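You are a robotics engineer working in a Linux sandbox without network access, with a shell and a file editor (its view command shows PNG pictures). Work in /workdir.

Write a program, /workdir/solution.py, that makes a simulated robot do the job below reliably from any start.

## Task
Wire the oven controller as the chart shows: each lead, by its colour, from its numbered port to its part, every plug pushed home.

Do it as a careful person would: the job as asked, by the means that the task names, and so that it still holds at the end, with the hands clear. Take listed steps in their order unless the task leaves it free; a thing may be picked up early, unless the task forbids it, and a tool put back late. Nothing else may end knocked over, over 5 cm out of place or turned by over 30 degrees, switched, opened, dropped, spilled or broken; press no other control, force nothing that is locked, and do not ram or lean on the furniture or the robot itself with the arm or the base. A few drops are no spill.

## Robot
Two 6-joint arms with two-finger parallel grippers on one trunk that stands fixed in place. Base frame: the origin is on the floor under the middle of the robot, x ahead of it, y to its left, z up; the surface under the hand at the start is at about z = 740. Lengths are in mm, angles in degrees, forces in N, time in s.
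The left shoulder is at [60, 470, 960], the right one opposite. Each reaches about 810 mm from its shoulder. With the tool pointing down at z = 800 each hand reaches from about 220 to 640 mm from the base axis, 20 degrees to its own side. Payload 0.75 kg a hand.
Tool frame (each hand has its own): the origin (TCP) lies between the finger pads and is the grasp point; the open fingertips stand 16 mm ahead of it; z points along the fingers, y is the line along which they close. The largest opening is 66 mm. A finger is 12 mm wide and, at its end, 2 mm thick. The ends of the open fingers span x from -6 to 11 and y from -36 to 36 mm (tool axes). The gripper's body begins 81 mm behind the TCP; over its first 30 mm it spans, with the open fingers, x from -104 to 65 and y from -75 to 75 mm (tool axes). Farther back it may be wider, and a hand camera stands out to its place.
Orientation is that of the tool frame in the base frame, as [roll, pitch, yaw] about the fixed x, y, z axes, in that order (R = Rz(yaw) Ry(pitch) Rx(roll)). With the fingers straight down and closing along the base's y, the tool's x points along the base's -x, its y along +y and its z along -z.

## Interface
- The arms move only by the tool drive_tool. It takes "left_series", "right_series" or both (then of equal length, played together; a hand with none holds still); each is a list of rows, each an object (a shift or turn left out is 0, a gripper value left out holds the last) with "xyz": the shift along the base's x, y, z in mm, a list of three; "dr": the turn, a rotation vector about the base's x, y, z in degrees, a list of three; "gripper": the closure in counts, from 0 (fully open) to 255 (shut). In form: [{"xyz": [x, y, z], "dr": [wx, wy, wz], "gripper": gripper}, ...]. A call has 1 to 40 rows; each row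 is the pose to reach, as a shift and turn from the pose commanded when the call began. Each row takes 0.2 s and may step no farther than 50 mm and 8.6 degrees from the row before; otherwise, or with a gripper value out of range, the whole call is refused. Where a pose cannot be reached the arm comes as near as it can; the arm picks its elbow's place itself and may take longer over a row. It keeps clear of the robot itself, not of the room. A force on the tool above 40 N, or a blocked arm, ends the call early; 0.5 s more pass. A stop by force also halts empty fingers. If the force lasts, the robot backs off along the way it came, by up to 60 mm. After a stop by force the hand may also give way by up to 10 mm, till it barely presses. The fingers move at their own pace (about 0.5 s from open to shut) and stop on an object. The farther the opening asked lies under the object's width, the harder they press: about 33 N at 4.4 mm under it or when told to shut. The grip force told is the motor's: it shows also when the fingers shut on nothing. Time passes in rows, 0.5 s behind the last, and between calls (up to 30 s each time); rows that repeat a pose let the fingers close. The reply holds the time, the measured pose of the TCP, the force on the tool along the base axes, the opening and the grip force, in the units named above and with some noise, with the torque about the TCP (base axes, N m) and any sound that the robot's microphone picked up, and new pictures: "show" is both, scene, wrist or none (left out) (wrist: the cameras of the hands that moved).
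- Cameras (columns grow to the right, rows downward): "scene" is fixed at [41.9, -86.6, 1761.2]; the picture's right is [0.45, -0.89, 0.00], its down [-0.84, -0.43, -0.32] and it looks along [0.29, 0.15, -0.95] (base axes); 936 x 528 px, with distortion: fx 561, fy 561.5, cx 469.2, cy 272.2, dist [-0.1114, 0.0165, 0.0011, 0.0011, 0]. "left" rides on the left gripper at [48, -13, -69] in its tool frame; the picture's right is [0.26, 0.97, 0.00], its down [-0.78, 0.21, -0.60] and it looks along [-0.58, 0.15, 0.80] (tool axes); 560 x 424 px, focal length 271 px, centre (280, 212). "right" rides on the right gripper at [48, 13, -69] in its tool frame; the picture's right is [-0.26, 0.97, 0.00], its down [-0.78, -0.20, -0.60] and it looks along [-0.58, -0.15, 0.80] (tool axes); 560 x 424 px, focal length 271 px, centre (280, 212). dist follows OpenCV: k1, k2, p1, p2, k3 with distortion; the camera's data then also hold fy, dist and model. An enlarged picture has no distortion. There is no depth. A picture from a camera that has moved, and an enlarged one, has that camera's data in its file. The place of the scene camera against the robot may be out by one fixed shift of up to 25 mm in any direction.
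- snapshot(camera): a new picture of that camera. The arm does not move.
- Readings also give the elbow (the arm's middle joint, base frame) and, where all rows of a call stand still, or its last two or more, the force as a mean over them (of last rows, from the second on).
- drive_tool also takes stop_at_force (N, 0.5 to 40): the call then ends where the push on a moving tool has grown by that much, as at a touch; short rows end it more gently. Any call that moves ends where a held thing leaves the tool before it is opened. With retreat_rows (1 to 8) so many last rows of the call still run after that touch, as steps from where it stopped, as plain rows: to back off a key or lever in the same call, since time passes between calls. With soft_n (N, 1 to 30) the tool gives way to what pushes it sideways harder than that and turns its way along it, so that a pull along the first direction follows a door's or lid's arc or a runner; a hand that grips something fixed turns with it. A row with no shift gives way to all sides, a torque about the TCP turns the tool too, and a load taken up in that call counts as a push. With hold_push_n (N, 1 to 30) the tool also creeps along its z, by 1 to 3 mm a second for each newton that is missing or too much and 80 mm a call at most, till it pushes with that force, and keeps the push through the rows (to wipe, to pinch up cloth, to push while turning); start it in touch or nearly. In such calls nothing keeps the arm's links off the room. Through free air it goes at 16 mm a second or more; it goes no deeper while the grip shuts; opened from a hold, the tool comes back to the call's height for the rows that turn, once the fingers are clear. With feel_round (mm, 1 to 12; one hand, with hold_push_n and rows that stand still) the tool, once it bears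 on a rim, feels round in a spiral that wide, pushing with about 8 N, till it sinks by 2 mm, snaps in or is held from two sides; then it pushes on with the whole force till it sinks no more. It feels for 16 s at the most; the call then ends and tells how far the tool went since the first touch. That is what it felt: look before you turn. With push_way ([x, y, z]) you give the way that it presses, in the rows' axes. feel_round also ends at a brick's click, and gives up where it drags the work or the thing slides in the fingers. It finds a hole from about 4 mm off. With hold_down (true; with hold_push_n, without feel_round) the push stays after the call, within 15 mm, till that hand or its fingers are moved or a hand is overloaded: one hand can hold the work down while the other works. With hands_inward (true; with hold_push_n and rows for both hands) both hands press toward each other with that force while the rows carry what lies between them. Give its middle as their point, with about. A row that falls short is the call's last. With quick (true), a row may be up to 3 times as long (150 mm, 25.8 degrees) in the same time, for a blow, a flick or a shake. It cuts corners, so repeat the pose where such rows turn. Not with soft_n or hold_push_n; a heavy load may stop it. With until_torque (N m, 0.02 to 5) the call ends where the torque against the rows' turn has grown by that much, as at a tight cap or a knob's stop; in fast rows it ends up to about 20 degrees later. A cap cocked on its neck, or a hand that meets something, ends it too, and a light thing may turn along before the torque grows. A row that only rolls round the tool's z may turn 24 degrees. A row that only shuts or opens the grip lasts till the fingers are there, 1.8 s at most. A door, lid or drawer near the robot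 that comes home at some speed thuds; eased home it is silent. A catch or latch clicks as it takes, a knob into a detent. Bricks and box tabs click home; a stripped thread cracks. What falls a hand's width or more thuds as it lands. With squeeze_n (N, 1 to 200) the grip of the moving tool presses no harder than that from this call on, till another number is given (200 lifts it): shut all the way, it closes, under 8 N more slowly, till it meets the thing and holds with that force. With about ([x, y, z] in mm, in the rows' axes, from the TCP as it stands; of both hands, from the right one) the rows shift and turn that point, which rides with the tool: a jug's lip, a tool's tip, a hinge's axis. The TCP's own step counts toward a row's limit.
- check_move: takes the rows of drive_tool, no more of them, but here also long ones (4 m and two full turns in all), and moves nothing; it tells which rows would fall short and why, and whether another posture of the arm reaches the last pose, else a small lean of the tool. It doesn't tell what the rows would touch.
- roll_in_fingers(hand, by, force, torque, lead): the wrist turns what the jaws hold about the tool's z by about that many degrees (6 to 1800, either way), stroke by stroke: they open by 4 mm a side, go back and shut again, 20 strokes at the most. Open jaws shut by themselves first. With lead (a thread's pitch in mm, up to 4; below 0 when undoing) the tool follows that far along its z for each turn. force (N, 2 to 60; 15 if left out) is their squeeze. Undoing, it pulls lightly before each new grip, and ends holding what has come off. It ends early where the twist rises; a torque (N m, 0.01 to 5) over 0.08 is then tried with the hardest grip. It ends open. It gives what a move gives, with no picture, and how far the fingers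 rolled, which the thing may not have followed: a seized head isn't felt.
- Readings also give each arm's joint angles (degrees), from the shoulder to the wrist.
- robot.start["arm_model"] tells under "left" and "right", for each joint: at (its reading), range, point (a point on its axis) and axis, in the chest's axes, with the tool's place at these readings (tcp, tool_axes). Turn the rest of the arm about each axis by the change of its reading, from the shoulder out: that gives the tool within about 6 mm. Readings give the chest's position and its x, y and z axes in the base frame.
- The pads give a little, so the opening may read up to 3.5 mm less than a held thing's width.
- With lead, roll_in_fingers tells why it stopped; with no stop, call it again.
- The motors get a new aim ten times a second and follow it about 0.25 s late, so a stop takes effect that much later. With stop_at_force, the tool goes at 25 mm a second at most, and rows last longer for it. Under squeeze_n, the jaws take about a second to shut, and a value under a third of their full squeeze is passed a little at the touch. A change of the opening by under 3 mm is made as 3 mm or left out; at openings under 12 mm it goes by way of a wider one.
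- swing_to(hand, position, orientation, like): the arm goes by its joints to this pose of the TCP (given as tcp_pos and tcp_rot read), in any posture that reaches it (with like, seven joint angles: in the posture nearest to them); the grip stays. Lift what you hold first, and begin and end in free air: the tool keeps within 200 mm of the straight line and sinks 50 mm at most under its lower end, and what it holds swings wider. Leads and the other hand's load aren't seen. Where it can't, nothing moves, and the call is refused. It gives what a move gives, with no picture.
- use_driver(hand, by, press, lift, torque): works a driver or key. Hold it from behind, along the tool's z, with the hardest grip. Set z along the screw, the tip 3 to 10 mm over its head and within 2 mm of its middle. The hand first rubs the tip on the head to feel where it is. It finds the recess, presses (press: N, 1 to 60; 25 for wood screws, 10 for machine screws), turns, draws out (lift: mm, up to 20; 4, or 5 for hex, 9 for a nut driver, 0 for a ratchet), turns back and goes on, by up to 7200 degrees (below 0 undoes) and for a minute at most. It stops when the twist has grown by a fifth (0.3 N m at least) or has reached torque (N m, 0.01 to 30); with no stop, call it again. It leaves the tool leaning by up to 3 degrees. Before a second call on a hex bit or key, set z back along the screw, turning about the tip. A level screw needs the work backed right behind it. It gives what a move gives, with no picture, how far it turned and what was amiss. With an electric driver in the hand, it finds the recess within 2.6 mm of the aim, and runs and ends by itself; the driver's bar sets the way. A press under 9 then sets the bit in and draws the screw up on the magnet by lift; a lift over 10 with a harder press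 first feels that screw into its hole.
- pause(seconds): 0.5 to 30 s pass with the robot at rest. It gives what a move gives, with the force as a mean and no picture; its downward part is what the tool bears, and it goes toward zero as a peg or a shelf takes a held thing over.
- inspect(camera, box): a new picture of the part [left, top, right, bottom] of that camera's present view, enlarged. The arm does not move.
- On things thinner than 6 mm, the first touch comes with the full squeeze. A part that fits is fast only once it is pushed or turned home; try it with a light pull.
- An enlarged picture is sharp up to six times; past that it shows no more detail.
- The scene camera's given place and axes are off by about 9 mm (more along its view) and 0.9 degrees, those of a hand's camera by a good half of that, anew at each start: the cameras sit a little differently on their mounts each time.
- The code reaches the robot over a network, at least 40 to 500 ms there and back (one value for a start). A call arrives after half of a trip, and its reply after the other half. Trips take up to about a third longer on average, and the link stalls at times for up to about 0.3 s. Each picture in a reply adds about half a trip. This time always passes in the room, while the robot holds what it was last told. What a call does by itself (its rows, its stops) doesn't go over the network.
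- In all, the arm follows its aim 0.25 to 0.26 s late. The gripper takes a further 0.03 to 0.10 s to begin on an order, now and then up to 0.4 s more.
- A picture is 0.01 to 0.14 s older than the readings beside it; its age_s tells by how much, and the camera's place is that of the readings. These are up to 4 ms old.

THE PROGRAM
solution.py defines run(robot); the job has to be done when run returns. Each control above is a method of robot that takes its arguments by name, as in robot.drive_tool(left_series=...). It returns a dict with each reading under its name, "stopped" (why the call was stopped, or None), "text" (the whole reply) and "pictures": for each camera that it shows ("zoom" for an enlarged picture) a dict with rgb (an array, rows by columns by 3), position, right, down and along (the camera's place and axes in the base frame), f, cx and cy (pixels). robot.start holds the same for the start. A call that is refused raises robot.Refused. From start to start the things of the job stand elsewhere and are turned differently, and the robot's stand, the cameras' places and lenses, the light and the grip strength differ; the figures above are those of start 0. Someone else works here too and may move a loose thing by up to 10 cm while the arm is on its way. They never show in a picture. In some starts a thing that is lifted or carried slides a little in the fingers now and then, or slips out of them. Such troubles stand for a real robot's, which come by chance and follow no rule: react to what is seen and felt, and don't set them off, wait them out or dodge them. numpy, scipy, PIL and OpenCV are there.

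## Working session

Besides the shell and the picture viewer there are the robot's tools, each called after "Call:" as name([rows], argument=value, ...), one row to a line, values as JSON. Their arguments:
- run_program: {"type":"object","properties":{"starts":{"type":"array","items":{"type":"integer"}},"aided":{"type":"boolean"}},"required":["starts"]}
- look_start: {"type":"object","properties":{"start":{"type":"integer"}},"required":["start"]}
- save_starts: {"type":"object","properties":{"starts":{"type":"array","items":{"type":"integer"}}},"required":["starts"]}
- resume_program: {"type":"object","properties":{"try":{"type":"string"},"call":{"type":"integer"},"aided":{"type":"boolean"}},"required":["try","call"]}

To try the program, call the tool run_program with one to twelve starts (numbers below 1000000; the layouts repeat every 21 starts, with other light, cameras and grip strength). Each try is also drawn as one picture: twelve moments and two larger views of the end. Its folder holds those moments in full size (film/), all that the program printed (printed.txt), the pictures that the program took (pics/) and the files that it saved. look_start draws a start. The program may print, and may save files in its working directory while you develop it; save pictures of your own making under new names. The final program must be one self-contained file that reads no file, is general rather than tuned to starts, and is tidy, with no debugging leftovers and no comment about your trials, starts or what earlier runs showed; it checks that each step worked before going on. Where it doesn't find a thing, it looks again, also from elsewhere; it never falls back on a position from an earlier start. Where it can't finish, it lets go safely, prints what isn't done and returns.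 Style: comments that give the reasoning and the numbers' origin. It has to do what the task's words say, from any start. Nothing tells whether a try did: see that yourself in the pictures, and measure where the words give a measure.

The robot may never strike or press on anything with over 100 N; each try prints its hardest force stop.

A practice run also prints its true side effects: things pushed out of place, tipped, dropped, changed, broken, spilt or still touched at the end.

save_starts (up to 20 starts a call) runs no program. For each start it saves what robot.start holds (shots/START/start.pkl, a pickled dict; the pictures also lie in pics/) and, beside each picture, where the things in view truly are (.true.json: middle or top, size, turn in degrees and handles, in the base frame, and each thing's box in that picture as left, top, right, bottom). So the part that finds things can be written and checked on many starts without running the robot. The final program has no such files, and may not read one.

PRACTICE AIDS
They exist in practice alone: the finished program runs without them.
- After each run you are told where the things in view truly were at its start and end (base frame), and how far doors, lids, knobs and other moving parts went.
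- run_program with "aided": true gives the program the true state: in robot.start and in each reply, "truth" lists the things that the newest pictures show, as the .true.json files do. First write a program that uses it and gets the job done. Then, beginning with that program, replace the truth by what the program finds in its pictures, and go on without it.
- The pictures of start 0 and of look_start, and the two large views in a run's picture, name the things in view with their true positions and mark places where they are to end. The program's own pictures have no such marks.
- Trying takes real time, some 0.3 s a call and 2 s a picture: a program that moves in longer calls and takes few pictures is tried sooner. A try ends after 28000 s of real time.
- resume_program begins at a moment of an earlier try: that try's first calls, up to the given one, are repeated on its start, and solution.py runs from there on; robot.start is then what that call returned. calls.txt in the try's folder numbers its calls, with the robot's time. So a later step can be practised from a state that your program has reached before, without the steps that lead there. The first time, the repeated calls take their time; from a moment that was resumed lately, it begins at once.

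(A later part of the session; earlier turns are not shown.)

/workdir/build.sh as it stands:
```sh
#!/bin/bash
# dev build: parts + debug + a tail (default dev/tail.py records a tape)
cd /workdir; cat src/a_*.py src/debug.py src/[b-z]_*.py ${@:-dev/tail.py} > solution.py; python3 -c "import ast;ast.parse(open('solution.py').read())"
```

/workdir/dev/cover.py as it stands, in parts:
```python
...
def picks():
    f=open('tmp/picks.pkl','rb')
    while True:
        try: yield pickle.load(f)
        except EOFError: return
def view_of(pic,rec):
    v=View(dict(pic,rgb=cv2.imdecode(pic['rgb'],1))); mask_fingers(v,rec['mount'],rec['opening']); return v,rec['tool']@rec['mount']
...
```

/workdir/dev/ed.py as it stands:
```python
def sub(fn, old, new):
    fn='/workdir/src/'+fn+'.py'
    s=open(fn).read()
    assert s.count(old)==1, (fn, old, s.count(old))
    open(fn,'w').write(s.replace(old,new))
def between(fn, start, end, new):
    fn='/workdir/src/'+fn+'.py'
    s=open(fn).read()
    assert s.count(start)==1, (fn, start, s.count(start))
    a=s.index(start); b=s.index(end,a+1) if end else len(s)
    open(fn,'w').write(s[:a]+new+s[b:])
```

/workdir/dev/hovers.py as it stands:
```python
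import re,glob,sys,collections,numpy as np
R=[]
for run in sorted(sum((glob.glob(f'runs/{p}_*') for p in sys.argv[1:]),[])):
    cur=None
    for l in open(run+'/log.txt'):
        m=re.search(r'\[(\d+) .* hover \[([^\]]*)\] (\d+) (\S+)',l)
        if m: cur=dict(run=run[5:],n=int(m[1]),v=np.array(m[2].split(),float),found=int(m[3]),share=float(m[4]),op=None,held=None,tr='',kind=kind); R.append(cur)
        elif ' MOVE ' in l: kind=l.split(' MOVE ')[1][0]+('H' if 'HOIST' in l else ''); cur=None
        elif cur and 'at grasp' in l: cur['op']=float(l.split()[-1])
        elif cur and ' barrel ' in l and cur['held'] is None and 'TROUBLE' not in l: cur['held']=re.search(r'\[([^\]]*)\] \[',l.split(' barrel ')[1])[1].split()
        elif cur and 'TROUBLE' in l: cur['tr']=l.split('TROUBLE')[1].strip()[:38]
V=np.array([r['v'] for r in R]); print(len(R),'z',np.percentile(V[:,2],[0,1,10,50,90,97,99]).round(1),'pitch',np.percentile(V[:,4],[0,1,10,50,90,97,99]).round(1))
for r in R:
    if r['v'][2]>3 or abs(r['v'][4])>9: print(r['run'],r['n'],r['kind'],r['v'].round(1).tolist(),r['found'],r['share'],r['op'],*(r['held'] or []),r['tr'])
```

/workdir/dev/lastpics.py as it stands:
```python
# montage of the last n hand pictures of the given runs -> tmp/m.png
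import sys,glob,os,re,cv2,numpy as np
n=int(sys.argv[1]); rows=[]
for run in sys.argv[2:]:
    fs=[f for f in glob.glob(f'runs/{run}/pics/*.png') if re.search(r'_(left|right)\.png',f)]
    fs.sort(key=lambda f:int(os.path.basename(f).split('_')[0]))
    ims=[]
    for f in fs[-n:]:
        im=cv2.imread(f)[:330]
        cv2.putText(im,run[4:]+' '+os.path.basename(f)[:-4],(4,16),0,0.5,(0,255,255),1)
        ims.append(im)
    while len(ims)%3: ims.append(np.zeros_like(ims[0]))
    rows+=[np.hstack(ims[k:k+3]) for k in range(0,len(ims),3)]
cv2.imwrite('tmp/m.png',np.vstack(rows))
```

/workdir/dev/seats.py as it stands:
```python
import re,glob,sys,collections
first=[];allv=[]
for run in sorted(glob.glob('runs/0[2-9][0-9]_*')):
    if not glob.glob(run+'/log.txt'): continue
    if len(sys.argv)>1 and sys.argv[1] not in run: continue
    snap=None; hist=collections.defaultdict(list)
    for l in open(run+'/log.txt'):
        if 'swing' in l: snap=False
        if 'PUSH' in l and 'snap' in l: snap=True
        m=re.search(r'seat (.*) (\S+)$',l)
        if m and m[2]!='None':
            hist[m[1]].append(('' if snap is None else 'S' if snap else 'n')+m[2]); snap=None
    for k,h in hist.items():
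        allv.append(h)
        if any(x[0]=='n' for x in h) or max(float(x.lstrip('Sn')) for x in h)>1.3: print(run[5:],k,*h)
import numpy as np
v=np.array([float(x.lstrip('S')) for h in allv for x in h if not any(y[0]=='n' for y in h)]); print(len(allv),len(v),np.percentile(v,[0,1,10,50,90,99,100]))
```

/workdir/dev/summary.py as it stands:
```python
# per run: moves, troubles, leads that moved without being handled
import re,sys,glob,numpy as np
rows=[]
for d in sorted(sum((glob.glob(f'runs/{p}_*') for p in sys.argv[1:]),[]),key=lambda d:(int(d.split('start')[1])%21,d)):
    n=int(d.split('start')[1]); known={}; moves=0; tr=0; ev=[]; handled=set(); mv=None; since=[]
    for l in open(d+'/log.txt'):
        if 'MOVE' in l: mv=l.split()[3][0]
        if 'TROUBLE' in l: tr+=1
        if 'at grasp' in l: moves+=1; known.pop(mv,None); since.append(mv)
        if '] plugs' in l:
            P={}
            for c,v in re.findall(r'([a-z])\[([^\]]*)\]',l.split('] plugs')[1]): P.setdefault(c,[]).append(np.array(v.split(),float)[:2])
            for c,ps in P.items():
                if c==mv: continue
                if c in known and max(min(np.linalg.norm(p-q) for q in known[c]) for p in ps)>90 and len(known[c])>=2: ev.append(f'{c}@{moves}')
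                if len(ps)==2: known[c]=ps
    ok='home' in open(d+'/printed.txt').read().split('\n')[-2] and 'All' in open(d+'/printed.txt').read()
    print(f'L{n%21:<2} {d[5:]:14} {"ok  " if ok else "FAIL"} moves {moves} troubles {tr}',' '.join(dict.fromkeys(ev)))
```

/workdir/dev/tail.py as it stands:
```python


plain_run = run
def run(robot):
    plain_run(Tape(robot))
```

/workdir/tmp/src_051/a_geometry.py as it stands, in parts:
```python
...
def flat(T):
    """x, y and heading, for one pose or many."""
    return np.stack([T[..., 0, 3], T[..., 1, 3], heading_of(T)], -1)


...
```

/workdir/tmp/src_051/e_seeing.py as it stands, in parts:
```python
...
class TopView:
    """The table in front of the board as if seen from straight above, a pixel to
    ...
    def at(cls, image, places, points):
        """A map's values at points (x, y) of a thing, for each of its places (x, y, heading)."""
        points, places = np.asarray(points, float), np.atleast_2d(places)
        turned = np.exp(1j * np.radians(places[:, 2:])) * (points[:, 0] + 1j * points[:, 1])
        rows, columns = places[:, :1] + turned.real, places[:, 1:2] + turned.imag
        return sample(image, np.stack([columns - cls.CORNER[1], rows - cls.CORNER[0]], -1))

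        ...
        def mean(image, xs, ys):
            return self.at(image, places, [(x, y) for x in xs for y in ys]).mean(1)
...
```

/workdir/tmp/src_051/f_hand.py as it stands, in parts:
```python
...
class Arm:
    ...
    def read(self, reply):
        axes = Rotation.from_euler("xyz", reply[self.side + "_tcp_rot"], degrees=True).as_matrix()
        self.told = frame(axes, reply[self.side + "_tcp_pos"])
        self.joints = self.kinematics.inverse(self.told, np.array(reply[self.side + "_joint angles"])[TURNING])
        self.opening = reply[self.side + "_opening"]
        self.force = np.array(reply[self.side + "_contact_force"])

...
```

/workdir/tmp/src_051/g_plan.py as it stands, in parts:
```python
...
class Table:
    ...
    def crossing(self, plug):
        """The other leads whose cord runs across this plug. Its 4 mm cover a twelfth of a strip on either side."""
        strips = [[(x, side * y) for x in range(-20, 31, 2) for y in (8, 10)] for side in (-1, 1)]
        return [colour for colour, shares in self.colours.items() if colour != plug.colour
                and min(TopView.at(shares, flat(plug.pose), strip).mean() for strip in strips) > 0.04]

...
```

View /workdir/tmp/m.png

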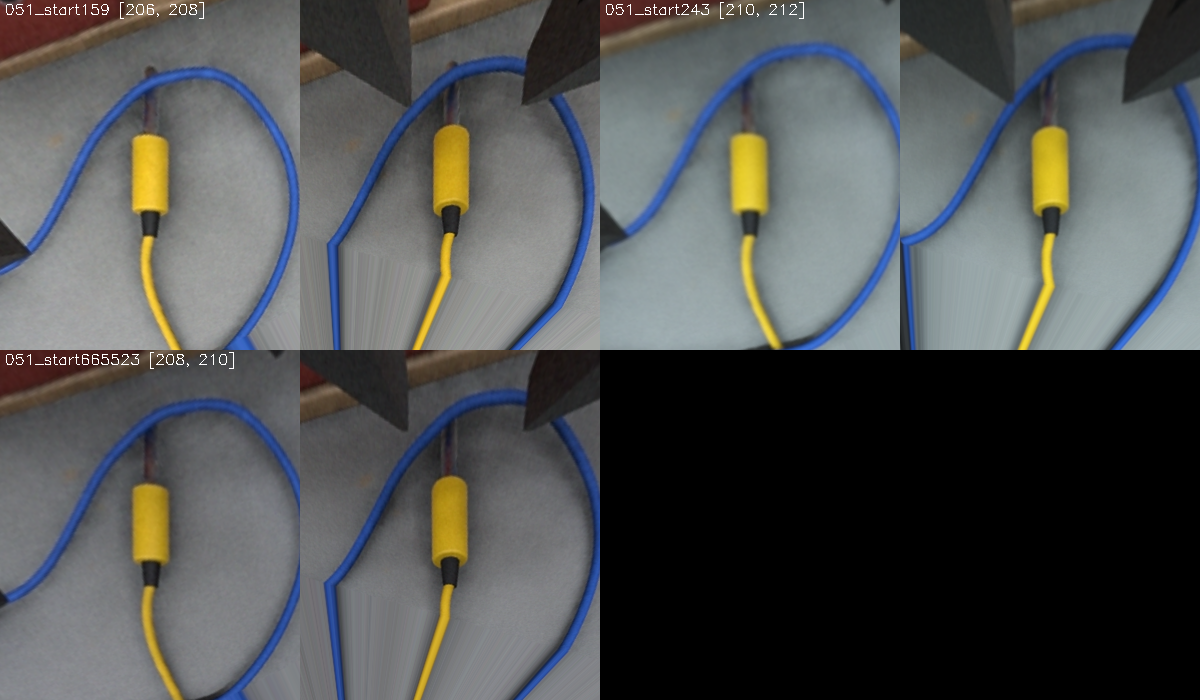

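```bash
cd /workdir && cat tmp/picks_old.pkl >> tmp/picks.pkl && rm tmp/picks_old.pkl && cat > dev/cover2.py <<'E'
import sys; sys.path.insert(0,'dev'); from cover import *
rows=[]
for p in picks():
    if not p['hoist']: continue
    v,c=view_of(*p['views'][0]); top=TopView(v,c)
    out={}
    for col,sh in top.colours.items():
        if col==p['colour']: continue
        out[col]=[2*min(TopView.at(sh,p['flat'],[(x,s*y) for x in np.arange(a,b,2) for y in (8,10)]).sum()/2 for s in (1,-1)) for a,b in ((-20,57),(-20,31),(-20,71),(-80,-20))]
    col=max(out,key=lambda k:max(out[k]))
    rows.append((np.round(out[col],1),p['run'],int(p['run'].split('start')[1])%21,p['n'],p['colour'],col,p['near'],p['low']))
print(len(rows))
for r in sorted(rows,key=lambda r:-r[0].max())[:50]: print(*r)
E
python3 dev/cover2.py
```

```text
328
[6.3 6.3 6.3 0. ] 048_start180 12 [214, 216] yellow blue True 141.36
[6.2 6.2 6.2 0. ] 040_start159 12 [207, 209] yellow blue True 138.24
[6.1 0.  6.1 4. ] 051_start243 12 [210, 212] yellow blue True 135.43
[6.  0.  6.  2.1] 051_start665523 12 [208, 210] yellow blue True 142.45
[5.6 0.  5.6 0. ] 051_start159 12 [206, 208] yellow blue True 156.4
[5.6 5.6 5.6 0. ] 050_start665523 12 [83, 85] yellow blue True 124.75
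[0.  0.  0.  5.5] 051_start159 12 [292, 294] blue yellow True 60.78
[0.  0.  5.3 0. ] 047_start173 5 [757, 759] yellow blue True 6.63
[0. 0. 0. 5.] 040_start159 12 [302, 304] blue yellow True 20.63
[0. 0. 0. 5.] 048_start180 12 [310, 312] blue yellow False 2.11
[4.4 4.4 4.4 0. ] 051_start665523 12 [291, 293] blue yellow True 51.07
[0.  0.  0.  4.4] 048_start185 17 [158, 160] white red False 2.3
[0.  0.  0.  4.4] 050_start967004 17 [156, 158] white red False 2.15
[4.3 4.3 4.3 0. ] 050_start665523 12 [516, 518] green yellow True 130.52
[0.  0.  0.  3.3] 040_start164 17 [158, 160] white red False 1.69
[0.  0.  0.  2.9] 050_start796577 5 [831, 833] yellow white True 15.44
[0.8 0.  2.7 0. ] 041_start172 4 [20, 22] green yellow True 62.04
[0.  0.  0.  2.4] 051_start796577 5 [790, 792] yellow white True 14.57
[0. 0. 0. 2.] 051_start285 12 [214, 216] blue yellow True 11.11
[0.  0.  0.  1.6] 051_start215 5 [20, 22] green white False 20.27
[0.  0.  0.  1.4] 050_start796577 5 [98, 100] yellow white False 2.03
[0.  0.  0.  1.2] 041_start174 6 [96, 98] yellow white False 5.21
[0.3 0.  1.  0. ] 048_start187 19 [278, 280] blue yellow True 30.7
[0.  0.  0.  0.9] 051_start796577 5 [183, 185] blue white False 13.47
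[0.  0.  0.9 0. ] 050_start513722 20 [154, 156] white yellow False 1.91
[0.8 0.  0.8 0. ] 040_start166 19 [278, 280] blue white True 29.76
[0.  0.  0.  0.8] 050_start665523 12 [2446, 2448] red white False 4.7
[0.  0.  0.8 0. ] 050_start799457 8 [20, 22] green yellow True 31.55
[0.  0.  0.  0.7] 051_start215 5 [201, 203] blue white False 18.77
[0.  0.  0.7 0. ] 051_start796577 5 [347, 349] white yellow True 26.85
[0.7 0.  0.7 0. ] 040_start163 16 [203, 205] yellow white True 31.64
[0.  0.  0.  0.7] 041_start178 10 [96, 98] yellow white False 3.25
[0.  0.  0.7 0. ] 047_start152 5 [347, 349] white yellow True 24.21
[0.7 0.  0.7 0. ] 050_start289585 16 [209, 211] yellow white True 22.57
[0.1 0.  0.1 0.7] 050_start796577 5 [199, 201] blue white False 15.3
[0.  0.  0.  0.6] 041_start174 6 [208, 210] blue white False 6.59
[0.  0.  0.5 0. ] 047_start152 5 [527, 529] red yellow False 21.46
[0.  0.  0.  0.5] 047_start179 11 [515, 517] red white False 0.2
[0.  0.  0.  0.4] 051_start215 5 [98, 100] yellow white False 1.87
[0.  0.  0.4 0. ] 040_start164 17 [414, 416] red yellow False 12.44
[0.  0.  0.4 0. ] 041_start173 5 [353, 355] white yellow False 21.12
[0.  0.  0.  0.3] 051_start796577 5 [101, 103] yellow white False 2.09
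[0.  0.  0.3 0. ] 047_start176 8 [20, 22] green yellow True 40.41
[0.  0.  0.  0.3] 048_start189 0 [20, 22] green white False 3.52
[0.  0.  0.  0.3] 050_start799457 8 [546, 548] red white False 3.46
[0.  0.  0.  0.2] 051_start217 7 [16, 18] green white False 21.32
[0.  0.  0.2 0. ] 051_start236 5 [179, 181] blue yellow True 19.77
[0.  0.  0.2 0. ] 051_start236 5 [332, 334] white yellow True 21.67
[0.  0.  0.2 0. ] 041_start177 9 [80, 82] green white False 0.98
[0.2 0.  0.2 0. ] 047_start152 5 [175, 177] blue white True 17.25
```

```bash
cd /workdir && cat > tmp/edit.py <<'E'
exec(open('dev/ed.py').read())
between('g_plan','    def crossing','    def clutter','''    def crossing(self, plug):
        """The other leads whose cord runs across this plug, or round its tip.
        A cord of 4 mm then covers a twentieth of a strip on either side."""
        strips = [[(x, side * y) for x in range(-20, 57, 2) for y in (8, 10)] for side in (-1, 1)]
        return [colour for colour, shares in self.colours.items() if colour != plug.colour
                and min(TopView.at(shares, flat(plug.pose), strip).mean() for strip in strips) > 0.03]

''')
E
python3 tmp/edit.py && ./build.sh && python3 - <<'E'
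import numpy as np,glob
used={int(d.split('start')[1]) for d in glob.glob('/workdir/runs/*_start*')}
r=np.random.default_rng(52)
out=[]
for L in (12,12,12,0,1,2,3,4,6,8,9,10):
    while True:
        n=int(r.integers(20,47000))*21+L
        if n not in used: break
    out.append(n)
print(out)
E
df -h /workdir | tail -1
```

```text
[952257, 607920, 253776, 566937, 461665, 512990, 782253, 6724, 342096, 543320, 244764, 955762]
/dev/vda        252G   22G   60G  27% /
```

Call:
run_program(starts=[952257,607920,253776,566937,461665,512990,782253,6724,342096,543320,244764,955762])

```text
start 952257: the program ran to its end; ended at 1269 s after 1008 calls; force stops 2, the hardest at 40 N; side effects: none; picture: runs/052_start952257/film.png
truly, at the start (base frame, mm): red lead middle [256.0, 330.0, 743.0]; red plug middle [380.0, 371.0, 747.0], turned -83.0 degrees; red plug middle [386.0, 319.0, 747.0], turned -83.0 degrees; white lead middle [291.0, 125.0, 743.0]; white plug middle [422.0, 139.0, 747.0], turned -95.0 degrees; white plug middle [418.0, 88.0, 747.0], turned -95.0 degrees; blue lead middle [288.0, -129.0, 745.0]; blue plug middle [393.0, -45.0, 747.0], turned -64.0 degrees; blue plug middle [412.0, -99.0, 747.0], turned -63.0 degrees; yellow lead middle [315.0, -217.0, 743.0]; yellow plug middle [449.0, -186.0, 747.0], turned -89.0 degrees; yellow plug middle [441.0, -239.0, 747.0], turned -85.0 degrees; green lead middle [315.0, -259.0, 745.0]; green plug middle [438.0, -303.0, 747.0], turned -122.0 degrees; green plug middle [409.0, -347.0, 747.0], turned -122.0 degrees
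truly, at the end (base frame, mm): red lead middle [382.0, -127.0, 758.0]; red plug middle [491.0, 20.0, 780.0], turned -90.0 degrees; red plug middle [491.0, -280.0, 780.0], turned -90.0 degrees; white lead middle [387.0, -207.0, 756.0]; white plug middle [491.0, -60.0, 780.0], turned -90.0 degrees; white plug middle [491.0, -375.0, 780.0], turned -90.0 degrees; blue lead middle [399.0, -58.0, 766.0]; blue plug middle [491.0, -175.0, 780.0], turned -90.0 degrees; blue plug middle [491.0, 100.0, 780.0], turned -90.0 degrees; yellow lead middle [369.0, 91.0, 757.0]; yellow plug middle [491.0, -20.0, 780.0], turned 90.0 degrees; yellow plug middle [491.0, 205.0, 780.0], turned 90.0 degrees; green lead middle [376.0, 192.0, 758.0]; green plug middle [491.0, 330.0, 780.0], turned -90.0 degrees; green plug middle [491.0, 60.0, 780.0], turned -90.0 degrees
All ten plugs are home.

start 607920: the program ran to its end; ended at 1344 s after 1020 calls; force stops 1, the hardest at 40 N; side effects: none; picture: runs/052_start607920/film.png
truly, at the start (base frame, mm): red lead middle [256.0, 330.0, 743.0]; red plug middle [380.0, 371.0, 747.0], turned -83.0 degrees; red plug middle [386.0, 319.0, 747.0], turned -83.0 degrees; white lead middle [291.0, 125.0, 743.0]; white plug middle [422.0, 139.0, 747.0], turned -95.0 degrees; white plug middle [418.0, 88.0, 747.0], turned -95.0 degrees; blue lead middle [288.0, -129.0, 745.0]; blue plug middle [393.0, -45.0, 747.0], turned -64.0 degrees; blue plug middle [412.0, -99.0, 747.0], turned -63.0 degrees; yellow lead middle [315.0, -217.0, 743.0]; yellow plug middle [449.0, -186.0, 747.0], turned -89.0 degrees; yellow plug middle [441.0, -239.0, 747.0], turned -85.0 degrees; green lead middle [315.0, -259.0, 745.0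]; green plug middle [438.0, -303.0, 747.0], turned -122.0 degrees; green plug middle [409.0, -347.0, 747.0], turned -122.0 degrees
truly, at the end (base frame, mm): red lead middle [382.0, -128.0, 758.0]; red plug middle [491.0, 20.0, 780.0], turned -90.0 degrees; red plug middle [491.0, -280.0, 780.0], turned -90.0 degrees; white lead middle [386.0, -209.0, 758.0]; white plug middle [491.0, -60.0, 780.0], turned -90.0 degrees; white plug middle [491.0, -375.0, 780.0], turned -90.0 degrees; blue lead middle [395.0, -58.0, 764.0]; blue plug middle [491.0, -175.0, 780.0], turned -90.0 degrees; blue plug middle [491.0, 100.0, 780.0], turned -90.0 degrees; yellow lead middle [369.0, 91.0, 758.0]; yellow plug middle [491.0, -20.0, 780.0], turned 90.0 degrees; yellow plug middle [491.0, 205.0, 780.0], turned 90.0 degrees; green lead middle [376.0, 192.0, 758.0]; green plug middle [491.0, 330.0, 780.0], turned -90.0 degrees; green plug middle [491.0, 60.0, 780.0], turned -90.0 degrees
All ten plugs are home.

start 253776: the program ran to its end; ended at 1588 s after 1076 calls; force stops 1, the hardest at 40 N; side effects: none; picture: runs/052_start253776/film.png
truly, at the start (base frame, mm): red lead middle [256.0, 331.0, 743.0]; red plug middle [380.0, 371.0, 747.0], turned -83.0 degrees; red plug middle [386.0, 319.0, 747.0], turned -83.0 degrees; white lead middle [291.0, 126.0, 743.0]; white plug middle [422.0, 140.0, 747.0], turned -95.0 degrees; white plug middle [418.0, 88.0, 747.0], turned -95.0 degrees; blue lead middle [288.0, -129.0, 745.0]; blue plug middle [393.0, -45.0, 747.0], turned -64.0 degrees; blue plug middle [412.0, -98.0, 747.0], turned -63.0 degrees; yellow lead middle [316.0, -217.0, 743.0]; yellow plug middle [449.0, -185.0, 747.0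], turned -89.0 degrees; yellow plug middle [441.0, -238.0, 747.0], turned -85.0 degrees; green lead middle [315.0, -259.0, 745.0]; green plug middle [438.0, -303.0, 747.0], turned -122.0 degrees; green plug middle [409.0, -347.0, 747.0], turned -122.0 degrees
truly, at the end (base frame, mm): red lead middle [382.0, -127.0, 758.0]; red plug middle [491.0, 20.0, 780.0], turned -90.0 degrees; red plug middle [491.0, -280.0, 780.0], turned -90.0 degrees; white lead middle [384.0, -216.0, 757.0]; white plug middle [491.0, -60.0, 780.0], turned -90.0 degrees; white plug middle [491.0, -375.0, 780.0], turned -90.0 degrees; blue lead middle [379.0, -41.0, 754.0]; blue plug middle [491.0, 100.0, 780.0], turned -90.0 degrees; blue plug middle [491.0, -175.0, 780.0], turned -90.0 degrees; yellow lead middle [397.0, 78.0, 763.0]; yellow plug middle [491.0, -20.0, 780.0], turned -90.0 degrees; yellow plug middle [491.0, 205.0, 780.0], turned -90.0 degrees; green lead middle [377.0, 193.0, 756.0]; green plug middle [491.0, 330.0, 780.0], turned -90.0 degrees; green plug middle [491.0, 60.0, 780.0], turned -90.0 degrees
All ten plugs are home.

start 566937: the program ran to its end; ended at 1559 s after 1086 calls; force stops 1, the hardest at 40 N; side effects: none; picture: runs/052_start566937/film.png
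truly, at the start (base frame, mm): red lead middle [321.0, 249.0, 744.0]; red plug middle [454.0, 271.0, 747.0], turned -90.0 degrees; red plug middle [443.0, 219.0, 747.0], turned -91.0 degrees; white lead middle [277.0, 137.0, 744.0]; white plug middle [406.0, 162.0, 747.0], turned -88.0 degrees; white plug middle [407.0, 108.0, 747.0], turned -93.0 degrees; blue lead middle [330.0, -5.0, 743.0]; blue plug middle [455.0, -54.0, 747.0], turned -118.0 degrees; blue plug middle [423.0, -89.0, 747.0], turned -123.0 degrees; yellow lead middle [301.0, -227.0, 743.0]; yellow plug middle [413.0, -156.0, 747.0], turned -69.0 degrees; yellow plug middle [432.0, -204.0, 747.0], turned -69.0 degrees; green lead middle [283.0, -357.0, 743.0]; green plug middle [382.0, -271.0, 747.0], turned -60.0 degrees; green plug middle [407.0, -316.0, 747.0], turned -60.0 degrees
truly, at the end (base frame, mm): red lead middle [382.0, -127.0, 758.0]; red plug middle [491.0, 20.0, 780.0], turned -90.0 degrees; red plug middle [491.0, -280.0, 780.0], turned -90.0 degrees; white lead middle [411.0, -210.0, 771.0]; white plug middle [491.0, -375.0, 780.0], turned 90.0 degrees; white plug middle [491.0, -60.0, 780.0], turned 90.0 degrees; blue lead middle [379.0, -36.0, 757.0]; blue plug middle [491.0, -175.0, 780.0], turned 90.0 degrees; blue plug middle [491.0, 100.0, 780.0], turned 90.0 degrees; yellow lead middle [368.0, 91.0, 755.0]; yellow plug middle [491.0, 205.0, 780.0], turned -90.0 degrees; green lead middle [376.0, 192.0, 758.0]; green plug middle [491.0, 330.0, 780.0], turned -90.0 degrees; green plug middle [491.0, 60.0, 780.0], turned -90.0 degrees
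All ten plugs are home.

start 461665: the program ran to its end; ended at 1510 s after 1124 calls; force stops 0; side effects: none; picture: runs/052_start461665/film.png
truly, at the start (base frame, mm): red lead middle [347.0, 306.0, 743.0]; red plug middle [445.0, 388.0, 747.0], turned -60.0 degrees; red plug middle [473.0, 346.0, 747.0], turned -67.0 degrees; white lead middle [313.0, 191.0, 744.0]; white plug middle [437.0, 204.0, 747.0], turned -99.0 degrees; white plug middle [448.0, 150.0, 747.0], turned -96.0 degrees; blue lead middle [334.0, 25.0, 743.0]; blue plug middle [462.0, 54.0, 747.0], turned -88.0 degrees; blue plug middle [463.0, 3.0, 747.0], turned -88.0 degrees; yellow lead middle [320.0, -137.0, 744.0]; yellow plug middle [430.0, -63.0, 747.0], turned -67.0 degrees; yellow plug middle [450.0, -110.0, 747.0], turned -67.0 degrees; green lead middle [340.0, -228.0, 744.0]; green plug middle [470.0, -238.0, 747.0], turned -107.0 degrees; green plug middle [455.0, -288.0, 747.0], turned -107.0 degrees
truly, at the end (base frame, mm): red lead middle [432.0, -29.0, 760.0]; red plug middle [541.0, -180.0, 780.0], turned 90.0 degrees; red plug middle [541.0, 120.0, 780.0], turned 90.0 degrees; white lead middle [435.0, -116.0, 759.0]; white plug middle [541.0, -275.0, 780.0], turned 90.0 degrees; white plug middle [541.0, 40.0, 780.0], turned 90.0 degrees; blue lead middle [428.0, 61.0, 755.0]; blue plug middle [541.0, 200.0, 780.0], turned -90.0 degrees; yellow lead middle [417.0, 190.0, 758.0]; yellow plug middle [541.0, 305.0, 780.0], turned -90.0 degrees; yellow plug middle [541.0, 80.0, 780.0], turned -90.0 degrees; green lead middle [425.0, 293.0, 758.0]; green plug middle [541.0, 430.0, 780.0], turned -90.0 degrees; green plug middle [541.0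, 160.0, 780.0], turned -90.0 degrees
All ten plugs are home.

start 512990: the program ran to its end; ended at 1400 s after 1091 calls; force stops 0; side effects: none; picture: runs/052_start512990/film.png
truly, at the start (base frame, mm): red lead middle [336.0, 285.0, 743.0]; red plug middle [442.0, 362.0, 747.0], turned -66.0 degrees; red plug middle [463.0, 315.0, 747.0], turned -66.0 degrees; white lead middle [301.0, 149.0, 743.0]; white plug middle [433.0, 143.0, 747.0], turned -104.0 degrees; white plug middle [421.0, 92.0, 747.0], turned -104.0 degrees; blue lead middle [323.0, -70.0, 743.0]; blue plug middle [444.0, -26.0, 747.0], turned -79.0 degrees; blue plug middle [455.0, -76.0, 747.0], turned -84.0 degrees; yellow lead middle [363.0, -197.0, 744.0]; yellow plug middle [495.0, -194.0, 747.0], turned -99.0 degrees; yellow plug middle [487.0, -245.0, 747.0], turned -101.0 degrees; green lead middle [326.0, -288.0, 744.0]; green plug middle [447.0, -333.0, 747.0], turned -120.0 degrees; green plug middle [422.0, -378.0, 747.0], turned -120.0 degrees
truly, at the end (base frame, mm): red lead middle [432.0, -128.0, 758.0]; red plug middle [541.0, 20.0, 780.0], turned -90.0 degrees; red plug middle [541.0, -280.0, 780.0], turned -90.0 degrees; white lead middle [434.0, -216.0, 757.0]; white plug middle [541.0, -60.0, 780.0], turned -90.0 degrees; white plug middle [541.0, -375.0, 780.0], turned -90.0 degrees; blue lead middle [429.0, -36.0, 758.0]; blue plug middle [541.0, -175.0, 780.0], turned 90.0 degrees; blue plug middle [541.0, 100.0, 780.0], turned 90.0 degrees; yellow lead middle [418.0, 89.0, 756.0]; yellow plug middle [541.0, 205.0, 780.0], turned -90.0 degrees; yellow plug middle [541.0, -20.0, 780.0], turned -90.0 degrees; green lead middle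 [426.0, 192.0, 758.0]; green plug middle [541.0, 330.0, 780.0], turned -90.0 degrees; green plug middle [541.0, 60.0, 780.0], turned -90.0 degrees
All ten plugs are home.

start 782253: the program ran to its end; ended at 1498 s after 980 calls; force stops 2, the hardest at 40 N; side effects: none; picture: runs/052_start782253/film.png
truly, at the start (base frame, mm): red lead middle [323.0, 383.0, 743.0]; red plug middle [453.0, 390.0, 747.0], turned -98.0 degrees; red plug middle [446.0, 339.0, 747.0], turned -98.0 degrees; white lead middle [321.0, 132.0, 743.0]; white plug middle [423.0, 207.0, 747.0], turned -62.0 degrees; white plug middle [451.0, 172.0, 747.0], turned -67.0 degrees; blue lead middle [281.0, 3.0, 743.0]; blue plug middle [407.0, -4.0, 747.0], turned -106.0 degrees; blue plug middle [402.0, -57.0, 747.0], turned -106.0 degrees; yellow lead middle [323.0, -122.0, 743.0]; yellow plug middle [454.0, -144.0, 747.0], turned -111.0 degrees; yellow plug middle [435.0, -192.0, 747.0], turned -111.0 degrees; green lead middle [306.0, -307.0, 743.0]; green plug middle [436.0, -307.0, 747.0], turned -102.0 degrees; green plug middle [426.0, -358.0, 747.0], turned -102.0 degrees
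truly, at the end (base frame, mm): red lead middle [382.0, -127.0, 759.0]; red plug middle [491.0, 20.0, 780.0], turned -90.0 degrees; red plug middle [491.0, -280.0, 780.0], turned -90.0 degrees; white lead middle [384.0, -216.0, 756.0]; white plug middle [491.0, -60.0, 780.0], turned -90.0 degrees; white plug middle [491.0, -375.0, 780.0], turned -90.0 degrees; blue lead middle [378.0, -37.0, 755.0]; blue plug middle [491.0, 100.0, 780.0], turned -90.0 degrees; blue plug middle [491.0, -175.0, 780.0], turned -90.0 degrees; yellow lead middle [368.0, 93.0, 756.0]; yellow plug middle [491.0, 205.0, 780.0], turned -90.0 degrees; yellow plug middle [491.0, -20.0, 780.0], turned -90.0 degrees; green lead middle [375.0, 192.0, 758.0]; green plug middle [491.0, 330.0, 780.0], turned -90.0 degrees; green plug middle [491.0, 60.0, 780.0], turned -90.0 degrees
All ten plugs are home.

start 6724: the program ran to its end; ended at 1865 s after 1100 calls; force stops 2, the hardest at 40 N; side effects: none; picture: runs/052_start6724/film.png
truly, at the start (base frame, mm): red lead middle [341.0, 336.0, 743.0]; red plug middle [461.0, 287.0, 747.0], turned -124.0 degrees; red plug middle [433.0, 244.0, 747.0], turned -124.0 degrees; white lead middle [293.0, 124.0, 743.0]; white plug middle [424.0, 108.0, 747.0], turned -108.0 degrees; white plug middle [408.0, 59.0, 747.0], turned -108.0 degrees; blue lead middle [298.0, -126.0, 743.0]; blue plug middle [399.0, -45.0, 747.0], turned -62.0 degrees; blue plug middle [423.0, -90.0, 747.0], turned -61.0 degrees; yellow lead middle [291.0, -231.0, 744.0]; yellow plug middle [419.0, -186.0, 747.0], turned -84.0 degrees; yellow plug middle [421.0, -243.0, 747.0], turned -82.0 degrees; green lead middle [325.0, -364.0, 743.0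]; green plug middle [448.0, -316.0, 747.0], turned -78.0 degrees; green plug middle [454.0, -369.0, 747.0], turned -83.0 degrees; wiring chart middle [745.0, 75.0, 873.0], turned -84.0 degrees
truly, at the end (base frame, mm): red lead middle [382.0, -128.0, 758.0]; red plug middle [491.0, 20.0, 780.0], turned -90.0 degrees; red plug middle [491.0, -280.0, 780.0], turned -90.0 degrees; white lead middle [384.0, -215.0, 756.0]; white plug middle [491.0, -60.0, 780.0], turned -90.0 degrees; white plug middle [491.0, -375.0, 780.0], turned -90.0 degrees; blue lead middle [379.0, -35.0, 758.0]; blue plug middle [491.0, -175.0, 780.0], turned 90.0 degrees; yellow lead middle [368.0, 89.0, 755.0]; yellow plug middle [491.0, 205.0, 780.0], turned -90.0 degrees; yellow plug middle [491.0, -20.0, 780.0], turned -90.0 degrees; green lead middle [376.0, 191.0, 758.0]; green plug middle [491.0, 330.0, 780.0], turned -90.0 degrees
All ten plugs are home.

start 342096: the program ran to its end; ended at 1511 s after 1080 calls; force stops 1, the hardest at 40 N; side effects: none; picture: runs/052_start342096/film.png
truly, at the start (base frame, mm): red lead middle [337.0, 392.0, 743.0]; red plug middle [457.0, 341.0, 747.0], turned -125.0 degrees; red plug middle [428.0, 298.0, 747.0], turned -125.0 degrees; white lead middle [330.0, 144.0, 743.0]; white plug middle [461.0, 161.0, 747.0], turned -94.0 degrees; white plug middle [458.0, 109.0, 747.0], turned -94.0 degrees; blue lead middle [268.0, -43.0, 743.0]; blue plug middle [388.0, 8.0, 747.0], turned -78.0 degrees; blue plug middle [399.0, -43.0, 747.0], turned -79.0 degrees; yellow lead middle [281.0, -162.0, 743.0]; yellow plug middle [412.0, -111.0, 747.0], turned -72.0 degrees; yellow plug middle [407.0, -165.0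, 747.0], turned -84.0 degrees; green lead middle [344.0, -306.0, 743.0]; green plug middle [465.0, -354.0, 747.0], turned -123.0 degrees; green plug middle [439.0, -395.0, 747.0], turned -122.0 degrees
truly, at the end (base frame, mm): red lead middle [382.0, -132.0, 758.0]; red plug middle [491.0, 20.0, 780.0], turned -90.0 degrees; red plug middle [491.0, -280.0, 780.0], turned -90.0 degrees; white lead middle [397.0, -214.0, 770.0]; white plug middle [491.0, -375.0, 780.0], turned -90.0 degrees; white plug middle [491.0, -60.0, 780.0], turned -90.0 degrees; blue lead middle [378.0, -35.0, 756.0]; blue plug middle [491.0, 100.0, 780.0], turned -90.0 degrees; blue plug middle [491.0, -175.0, 780.0], turned -90.0 degrees; yellow lead middle [368.0, 87.0, 755.0]; yellow plug middle [491.0, 205.0, 780.0], turned -90.0 degrees; yellow plug middle [491.0, -20.0, 780.0], turned -90.0 degrees; green lead middle [376.0, 192.0, 758.0]; green plug middle [491.0, 330.0, 780.0], turned -90.0 degrees; green plug middle [491.0, 60.0, 780.0], turned -90.0 degrees
All ten plugs are home.

start 543320: the program ran to its end; ended at 1438 s after 1126 calls; force stops 3, the hardest at 42 N; side effects: none; picture: runs/052_start543320/film.png
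truly, at the start (base frame, mm): red lead middle [282.0, 313.0, 742.0]; red plug middle [412.0, 324.0, 747.0], turned -97.0 degrees; red plug middle [406.0, 272.0, 747.0], turned -97.0 degrees; white lead middle [366.0, 175.0, 743.0]; white plug middle [493.0, 137.0, 747.0], turned -118.0 degrees; white plug middle [468.0, 91.0, 747.0], turned -118.0 degrees; blue lead middle [337.0, -44.0, 743.0]; blue plug middle [449.0, 24.0, 747.0], turned -70.0 degrees; blue plug middle [466.0, -25.0, 747.0], turned -70.0 degrees; yellow lead middle [360.0, -188.0, 743.0]; yellow plug middle [486.0, -147.0, 747.0], turned -83.0 degrees; yellow plug middle [493.0, -197.0, 747.0], turned -88.0 degrees; green lead middle [379.0, -246.0, 744.0]; green plug middle [509.0, -251.0, 747.0], turned -103.0 degrees; green plug middle [497.0, -302.0, 747.0], turned -102.0 degrees
truly, at the end (base frame, mm): red lead middle [432.0, -130.0, 757.0]; red plug middle [541.0, -280.0, 780.0], turned -90.0 degrees; white lead middle [451.0, -215.0, 770.0]; white plug middle [541.0, -375.0, 780.0], turned -90.0 degrees; blue lead middle [428.0, -37.0, 755.0]; yellow lead middle [418.0, 89.0, 756.0]; yellow plug middle [541.0, 205.0, 780.0], turned -90.0 degrees; green lead middle [426.0, 192.0, 757.0]; green plug middle [541.0, 330.0, 780.0], turned -90.0 degrees
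All ten plugs are home.

start 244764: the program ran to its end; ended at 1647 s after 1160 calls; force stops 0; side effects: none; picture: runs/052_start244764/film.png
truly, at the start (base frame, mm): red lead middle [359.0, 435.0, 743.0]; red plug middle [488.0, 455.0, 747.0], turned -93.0 degrees; red plug middle [485.0, 403.0, 747.0], turned -93.0 degrees; white lead middle [305.0, 213.0, 744.0]; white plug middle [437.0, 208.0, 747.0], turned -103.0 degrees; white plug middle [426.0, 159.0, 747.0], turned -104.0 degrees; blue lead middle [369.0, 110.0, 743.0]; blue plug middle [497.0, 83.0, 747.0], turned -113.0 degrees; blue plug middle [476.0, 35.0, 747.0], turned -113.0 degrees; yellow lead middle [338.0, -47.0, 743.0]; yellow plug middle [466.0, -82.0, 747.0], turned -117.0 degrees; yellow plug middle [442.0, -129.0, 747.0], turned -117.0 degrees; green lead middle [325.0, -187.0, 743.0]; green plug middle [455.0, -190.0, 747.0], turned -103.0 degrees; green plug middle [444.0, -241.0, 747.0], turned -103.0 degrees
truly, at the end (base frame, mm): red lead middle [432.0, -27.0, 758.0]; red plug middle [541.0, 120.0, 780.0], turned -90.0 degrees; red plug middle [541.0, -180.0, 780.0], turned -90.0 degrees; white lead middle [434.0, -115.0, 756.0]; white plug middle [541.0, 40.0, 780.0], turned -90.0 degrees; white plug middle [541.0, -275.0, 780.0], turned -90.0 degrees; blue lead middle [430.0, 51.0, 761.0]; blue plug middle [541.0, -75.0, 780.0], turned 90.0 degrees; blue plug middle [541.0, 200.0, 780.0], turned -90.0 degrees; yellow lead middle [417.0, 189.0, 760.0]; yellow plug middle [541.0, 305.0, 780.0], turned -90.0 degrees; yellow plug middle [541.0, 80.0, 780.0], turned -90.0 degrees; green lead middle [425.0, 292.0, 759.0]; green plug middle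 [541.0, 430.0, 780.0], turned -90.0 degrees; green plug middle [541.0, 160.0, 780.0], turned -90.0 degrees
Trying again: the yellow plug has shifted too far in the fingers
All ten plugs are home.

start 955762: the program ran to its end; ended at 1358 s after 1006 calls; force stops 0; side effects: none; picture: runs/052_start955762/film.png
truly, at the start (base frame, mm): red lead middle [352.0, 430.0, 743.0]; red plug middle [482.0, 425.0, 747.0], turned -104.0 degrees; red plug middle [470.0, 375.0, 747.0], turned -104.0 degrees; white lead middle [350.0, 281.0, 743.0]; white plug middle [480.0, 258.0, 747.0], turned -111.0 degrees; white plug middle [461.0, 210.0, 747.0], turned -111.0 degrees; blue lead middle [362.0, 21.0, 743.0]; blue plug middle [469.0, 97.0, 747.0], turned -66.0 degrees; blue plug middle [490.0, 49.0, 747.0], turned -66.0 degrees; yellow lead middle [303.0, -169.0, 743.0]; yellow plug middle [393.0, -72.0, 747.0], turned -54.0 degrees; yellow plug middle [423.0, -114.0, 747.0], turned -54.0 degrees; green lead middle [295.0, -321.0, 743.0]; green plug middle [394.0, -236.0, 747.0], turned -61.0 degrees; green plug middle [419.0, -281.0, 747.0], turned -61.0 degrees
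truly, at the end (base frame, mm): red lead middle [432.0, -78.0, 758.0]; red plug middle [541.0, 70.0, 780.0], turned -90.0 degrees; red plug middle [541.0, -230.0, 780.0], turned -90.0 degrees; white lead middle [434.0, -165.0, 757.0]; white plug middle [541.0, -10.0, 780.0], turned -90.0 degrees; white plug middle [541.0, -325.0, 780.0], turned -90.0 degrees; blue lead middle [429.0, 12.0, 758.0]; blue plug middle [541.0, -125.0, 780.0], turned 90.0 degrees; yellow lead middle [417.0, 149.0, 757.0]; yellow plug middle [541.0, 30.0, 780.0], turned -90.0 degrees; green lead middle [425.0, 242.0, 759.0]; green plug middle [541.0, 380.0, 780.0], turned -90.0 degrees
All ten plugs are home.
```

```bash
cd /workdir && cp -r src tmp/src_052; python3 dev/summary.py 052; python3 dev/carried.py 052; python3 dev/seats.py 052_ | tail -20; grep -H "across \['" runs/052_*/log.txt | cut -c1-120; python3 dev/hovers.py 052 | tail -12; n=$(grep TROUBLE runs/052_start244764/log.txt | awk -F'[][ ]' '{print $2}'); echo $n; grep -E "MOVE|hover|cords|draw|at grasp|barrel|entry|TROUBLE" runs/052_start244764/log.txt | awk -F'[][ ]' -v n=$n '$2>=n-45 && $2<=n+30' | cut -c1-200
```

```text
L0  052_start566937 ok   moves 30 troubles 0 
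L1  052_start461665 ok   moves 32 troubles 0 
L2  052_start512990 ok   moves 28 troubles 0 
L3  052_start782253 ok   moves 28 troubles 0 
L4  052_start6724  ok   moves 29 troubles 0 
L6  052_start342096 ok   moves 28 troubles 0 
L8  052_start543320 ok   moves 29 troubles 0 
L9  052_start244764 ok   moves 31 troubles 1 
L10 052_start955762 ok   moves 27 troubles 0 
L12 052_start253776 ok   moves 28 troubles 0 b@1
L12 052_start607920 ok   moves 28 troubles 0 
L12 052_start952257 ok   moves 28 troubles 0 b@1
334 picks 61 hoists
hoist 0 20 53 near 7 moved>40 3 >120 0
hoist 20 60 8 near 7 moved>40 0 >120 0
hoist 60 110 0 near 0 moved>40 0 >120 0
hoist 110 999 0 near 0 moved>40 0 >120 0
walk  0 20 265 near 24 moved>40 0 >120 0
walk  20 60 4 near 3 moved>40 0 >120 0
walk  60 110 4 near 4 moved>40 0 >120 0
walk  110 999 0 near 0 moved>40 0 >120 0
052_start253776 27 1 g H False -2 0 4.23 3.32 12.5 (-1, 549) {'b': -84}
052_start952257 25 1 g H False -2 2 9.63 6.6 12.6 (-1, 549) {'b': -78}
edges Counter({540: 17, 440: 10})
052_start543320 port 5 n1.56 S0.85 -0.28
052_start543320 ALARME n1.66 n0.04 -0.19
052_start6724 port 5 S1.32 n0.45 0.06
120 234 [-1.14   -0.8067 -0.53   -0.15    0.16    0.4435  0.76  ]
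runs/052_start253776/log.txt:[211 314s] across ['blue']
runs/052_start253776/log.txt:[778 1172s] across ['blue']
runs/052_start253776/log.txt:[794 1206s] across ['blue', 'yellow']
runs/052_start253776/log.txt:[929 1377s] across ['yellow']
runs/052_start253776/log.txt:[944 1401s] across ['yellow']
runs/052_start342096/log.txt:[940 1317s] across ['red']
runs/052_start342096/log.txt:[957 1350s] across ['red']
runs/052_start566937/log.txt:[855 1227s] across ['blue']
runs/052_start566937/log.txt:[871 1261s] across ['blue']
runs/052_start607920/log.txt:[202 264s] across ['blue']
runs/052_start607920/log.txt:[570 763s] across ['yellow']
runs/052_start607920/log.txt:[587 794s] across ['yellow']
runs/052_start607920/log.txt:[763 1017s] across ['white']
runs/052_start607920/log.txt:[779 1048s] across ['white']
runs/052_start6724/log.txt:[888 1492s] across ['white']
runs/052_start952257/log.txt:[206 258s] across ['blue']
runs/052_start955762/log.txt:[707 965s] across ['blue']
runs/052_start955762/log.txt:[773 1041s] across ['blue']
346 z [-4.3 -3.8 -2.1 -0.7  0.7  1.4  2.1] pitch [-8.2 -5.4 -2.6 -1.1  0.2  2.3  5.9]
052_start253776 855 g [-2.0, 2.1, 10.4, 1.8, 5.9] 89 0.9 12.6 -0.06 -1.36 11.66 
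052_start253776 950 r [-0.9, -0.1, 6.7, -0.2, 9.4] 93 0.92 12.5 
052_start512990 928 g [-1.6, 0.4, -0.1, -0.7, 10.0] 73 0.81 12.6 
896
[853 1217s] barrel yellow [ 4.43  0.3  -0.41] [-0.13 -0.18 -0.2  -0.01  0.32] 70 1.0
[853 1217s] barrel yellow [0 0 0] [ 4.24 -0.16  0.12  0.02  0.06] 70 1.0
[853 1217s] MOVE yellow [-233.56   12.12   23.67] left (20, 0) SONDA 2.57 None 
[855 1219s] MOVE yellow [-226.72   19.48   79.91] left (20, 0) SONDA 1.57 None 
[857 1226s] hover [ 1.3  -0.37 -1.56 -4.06 -0.43] 88 0.89
[857 1226s] cords True -2 0 3.78 3.78
[862 1232s] at grasp [ 0.17 -0.39  0.25  1.67  0.68  0.18] 28.0 12.5
[862 1232s] draw -1 [np.True_, np.True_, np.True_, np.True_]
[890 1266s] barrel yellow [-0.94 -1.12  7.72] [-0.39  0.06  0.5   0.01  0.86] 50 0.74
[890 1266s] barrel yellow [0 0 0] [ 0.74  0.07 -1.4  -0.18  2.75] 26 0.39
[890 1266s] entry SONDA inf -35
[896 1278s] TROUBLE the yellow plug has shifted too far in the fingers
[896 1278s] MOVE yellow [-202.62   35.01   74.35] left (25, 0) SONDA 2.66 None 
[898 1280s] MOVE yellow [-203.59   34.8    79.13] left (25, 0) SONDA 1.66 None 
[900 1286s] hover [ 1.6  -0.32 -1.35 -3.9  -0.35] 90 0.91
[900 1286s] cords True -2 0 7.81 2.69
[905 1292s] at grasp [ 0.29  0.01  0.25 -0.13  0.12  1.24] 28.0 12.5
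[905 1292s] draw -1 [np.True_, np.True_, np.True_, np.True_]
```

```bash
cd /workdir && python3 dev/lastpics.py 6 052_start543320 052_start955762 && python3 -c "
import cv2; print(cv2.imread('tmp/m.png').shape)"
```

```text
(1320, 1680, 3)
```

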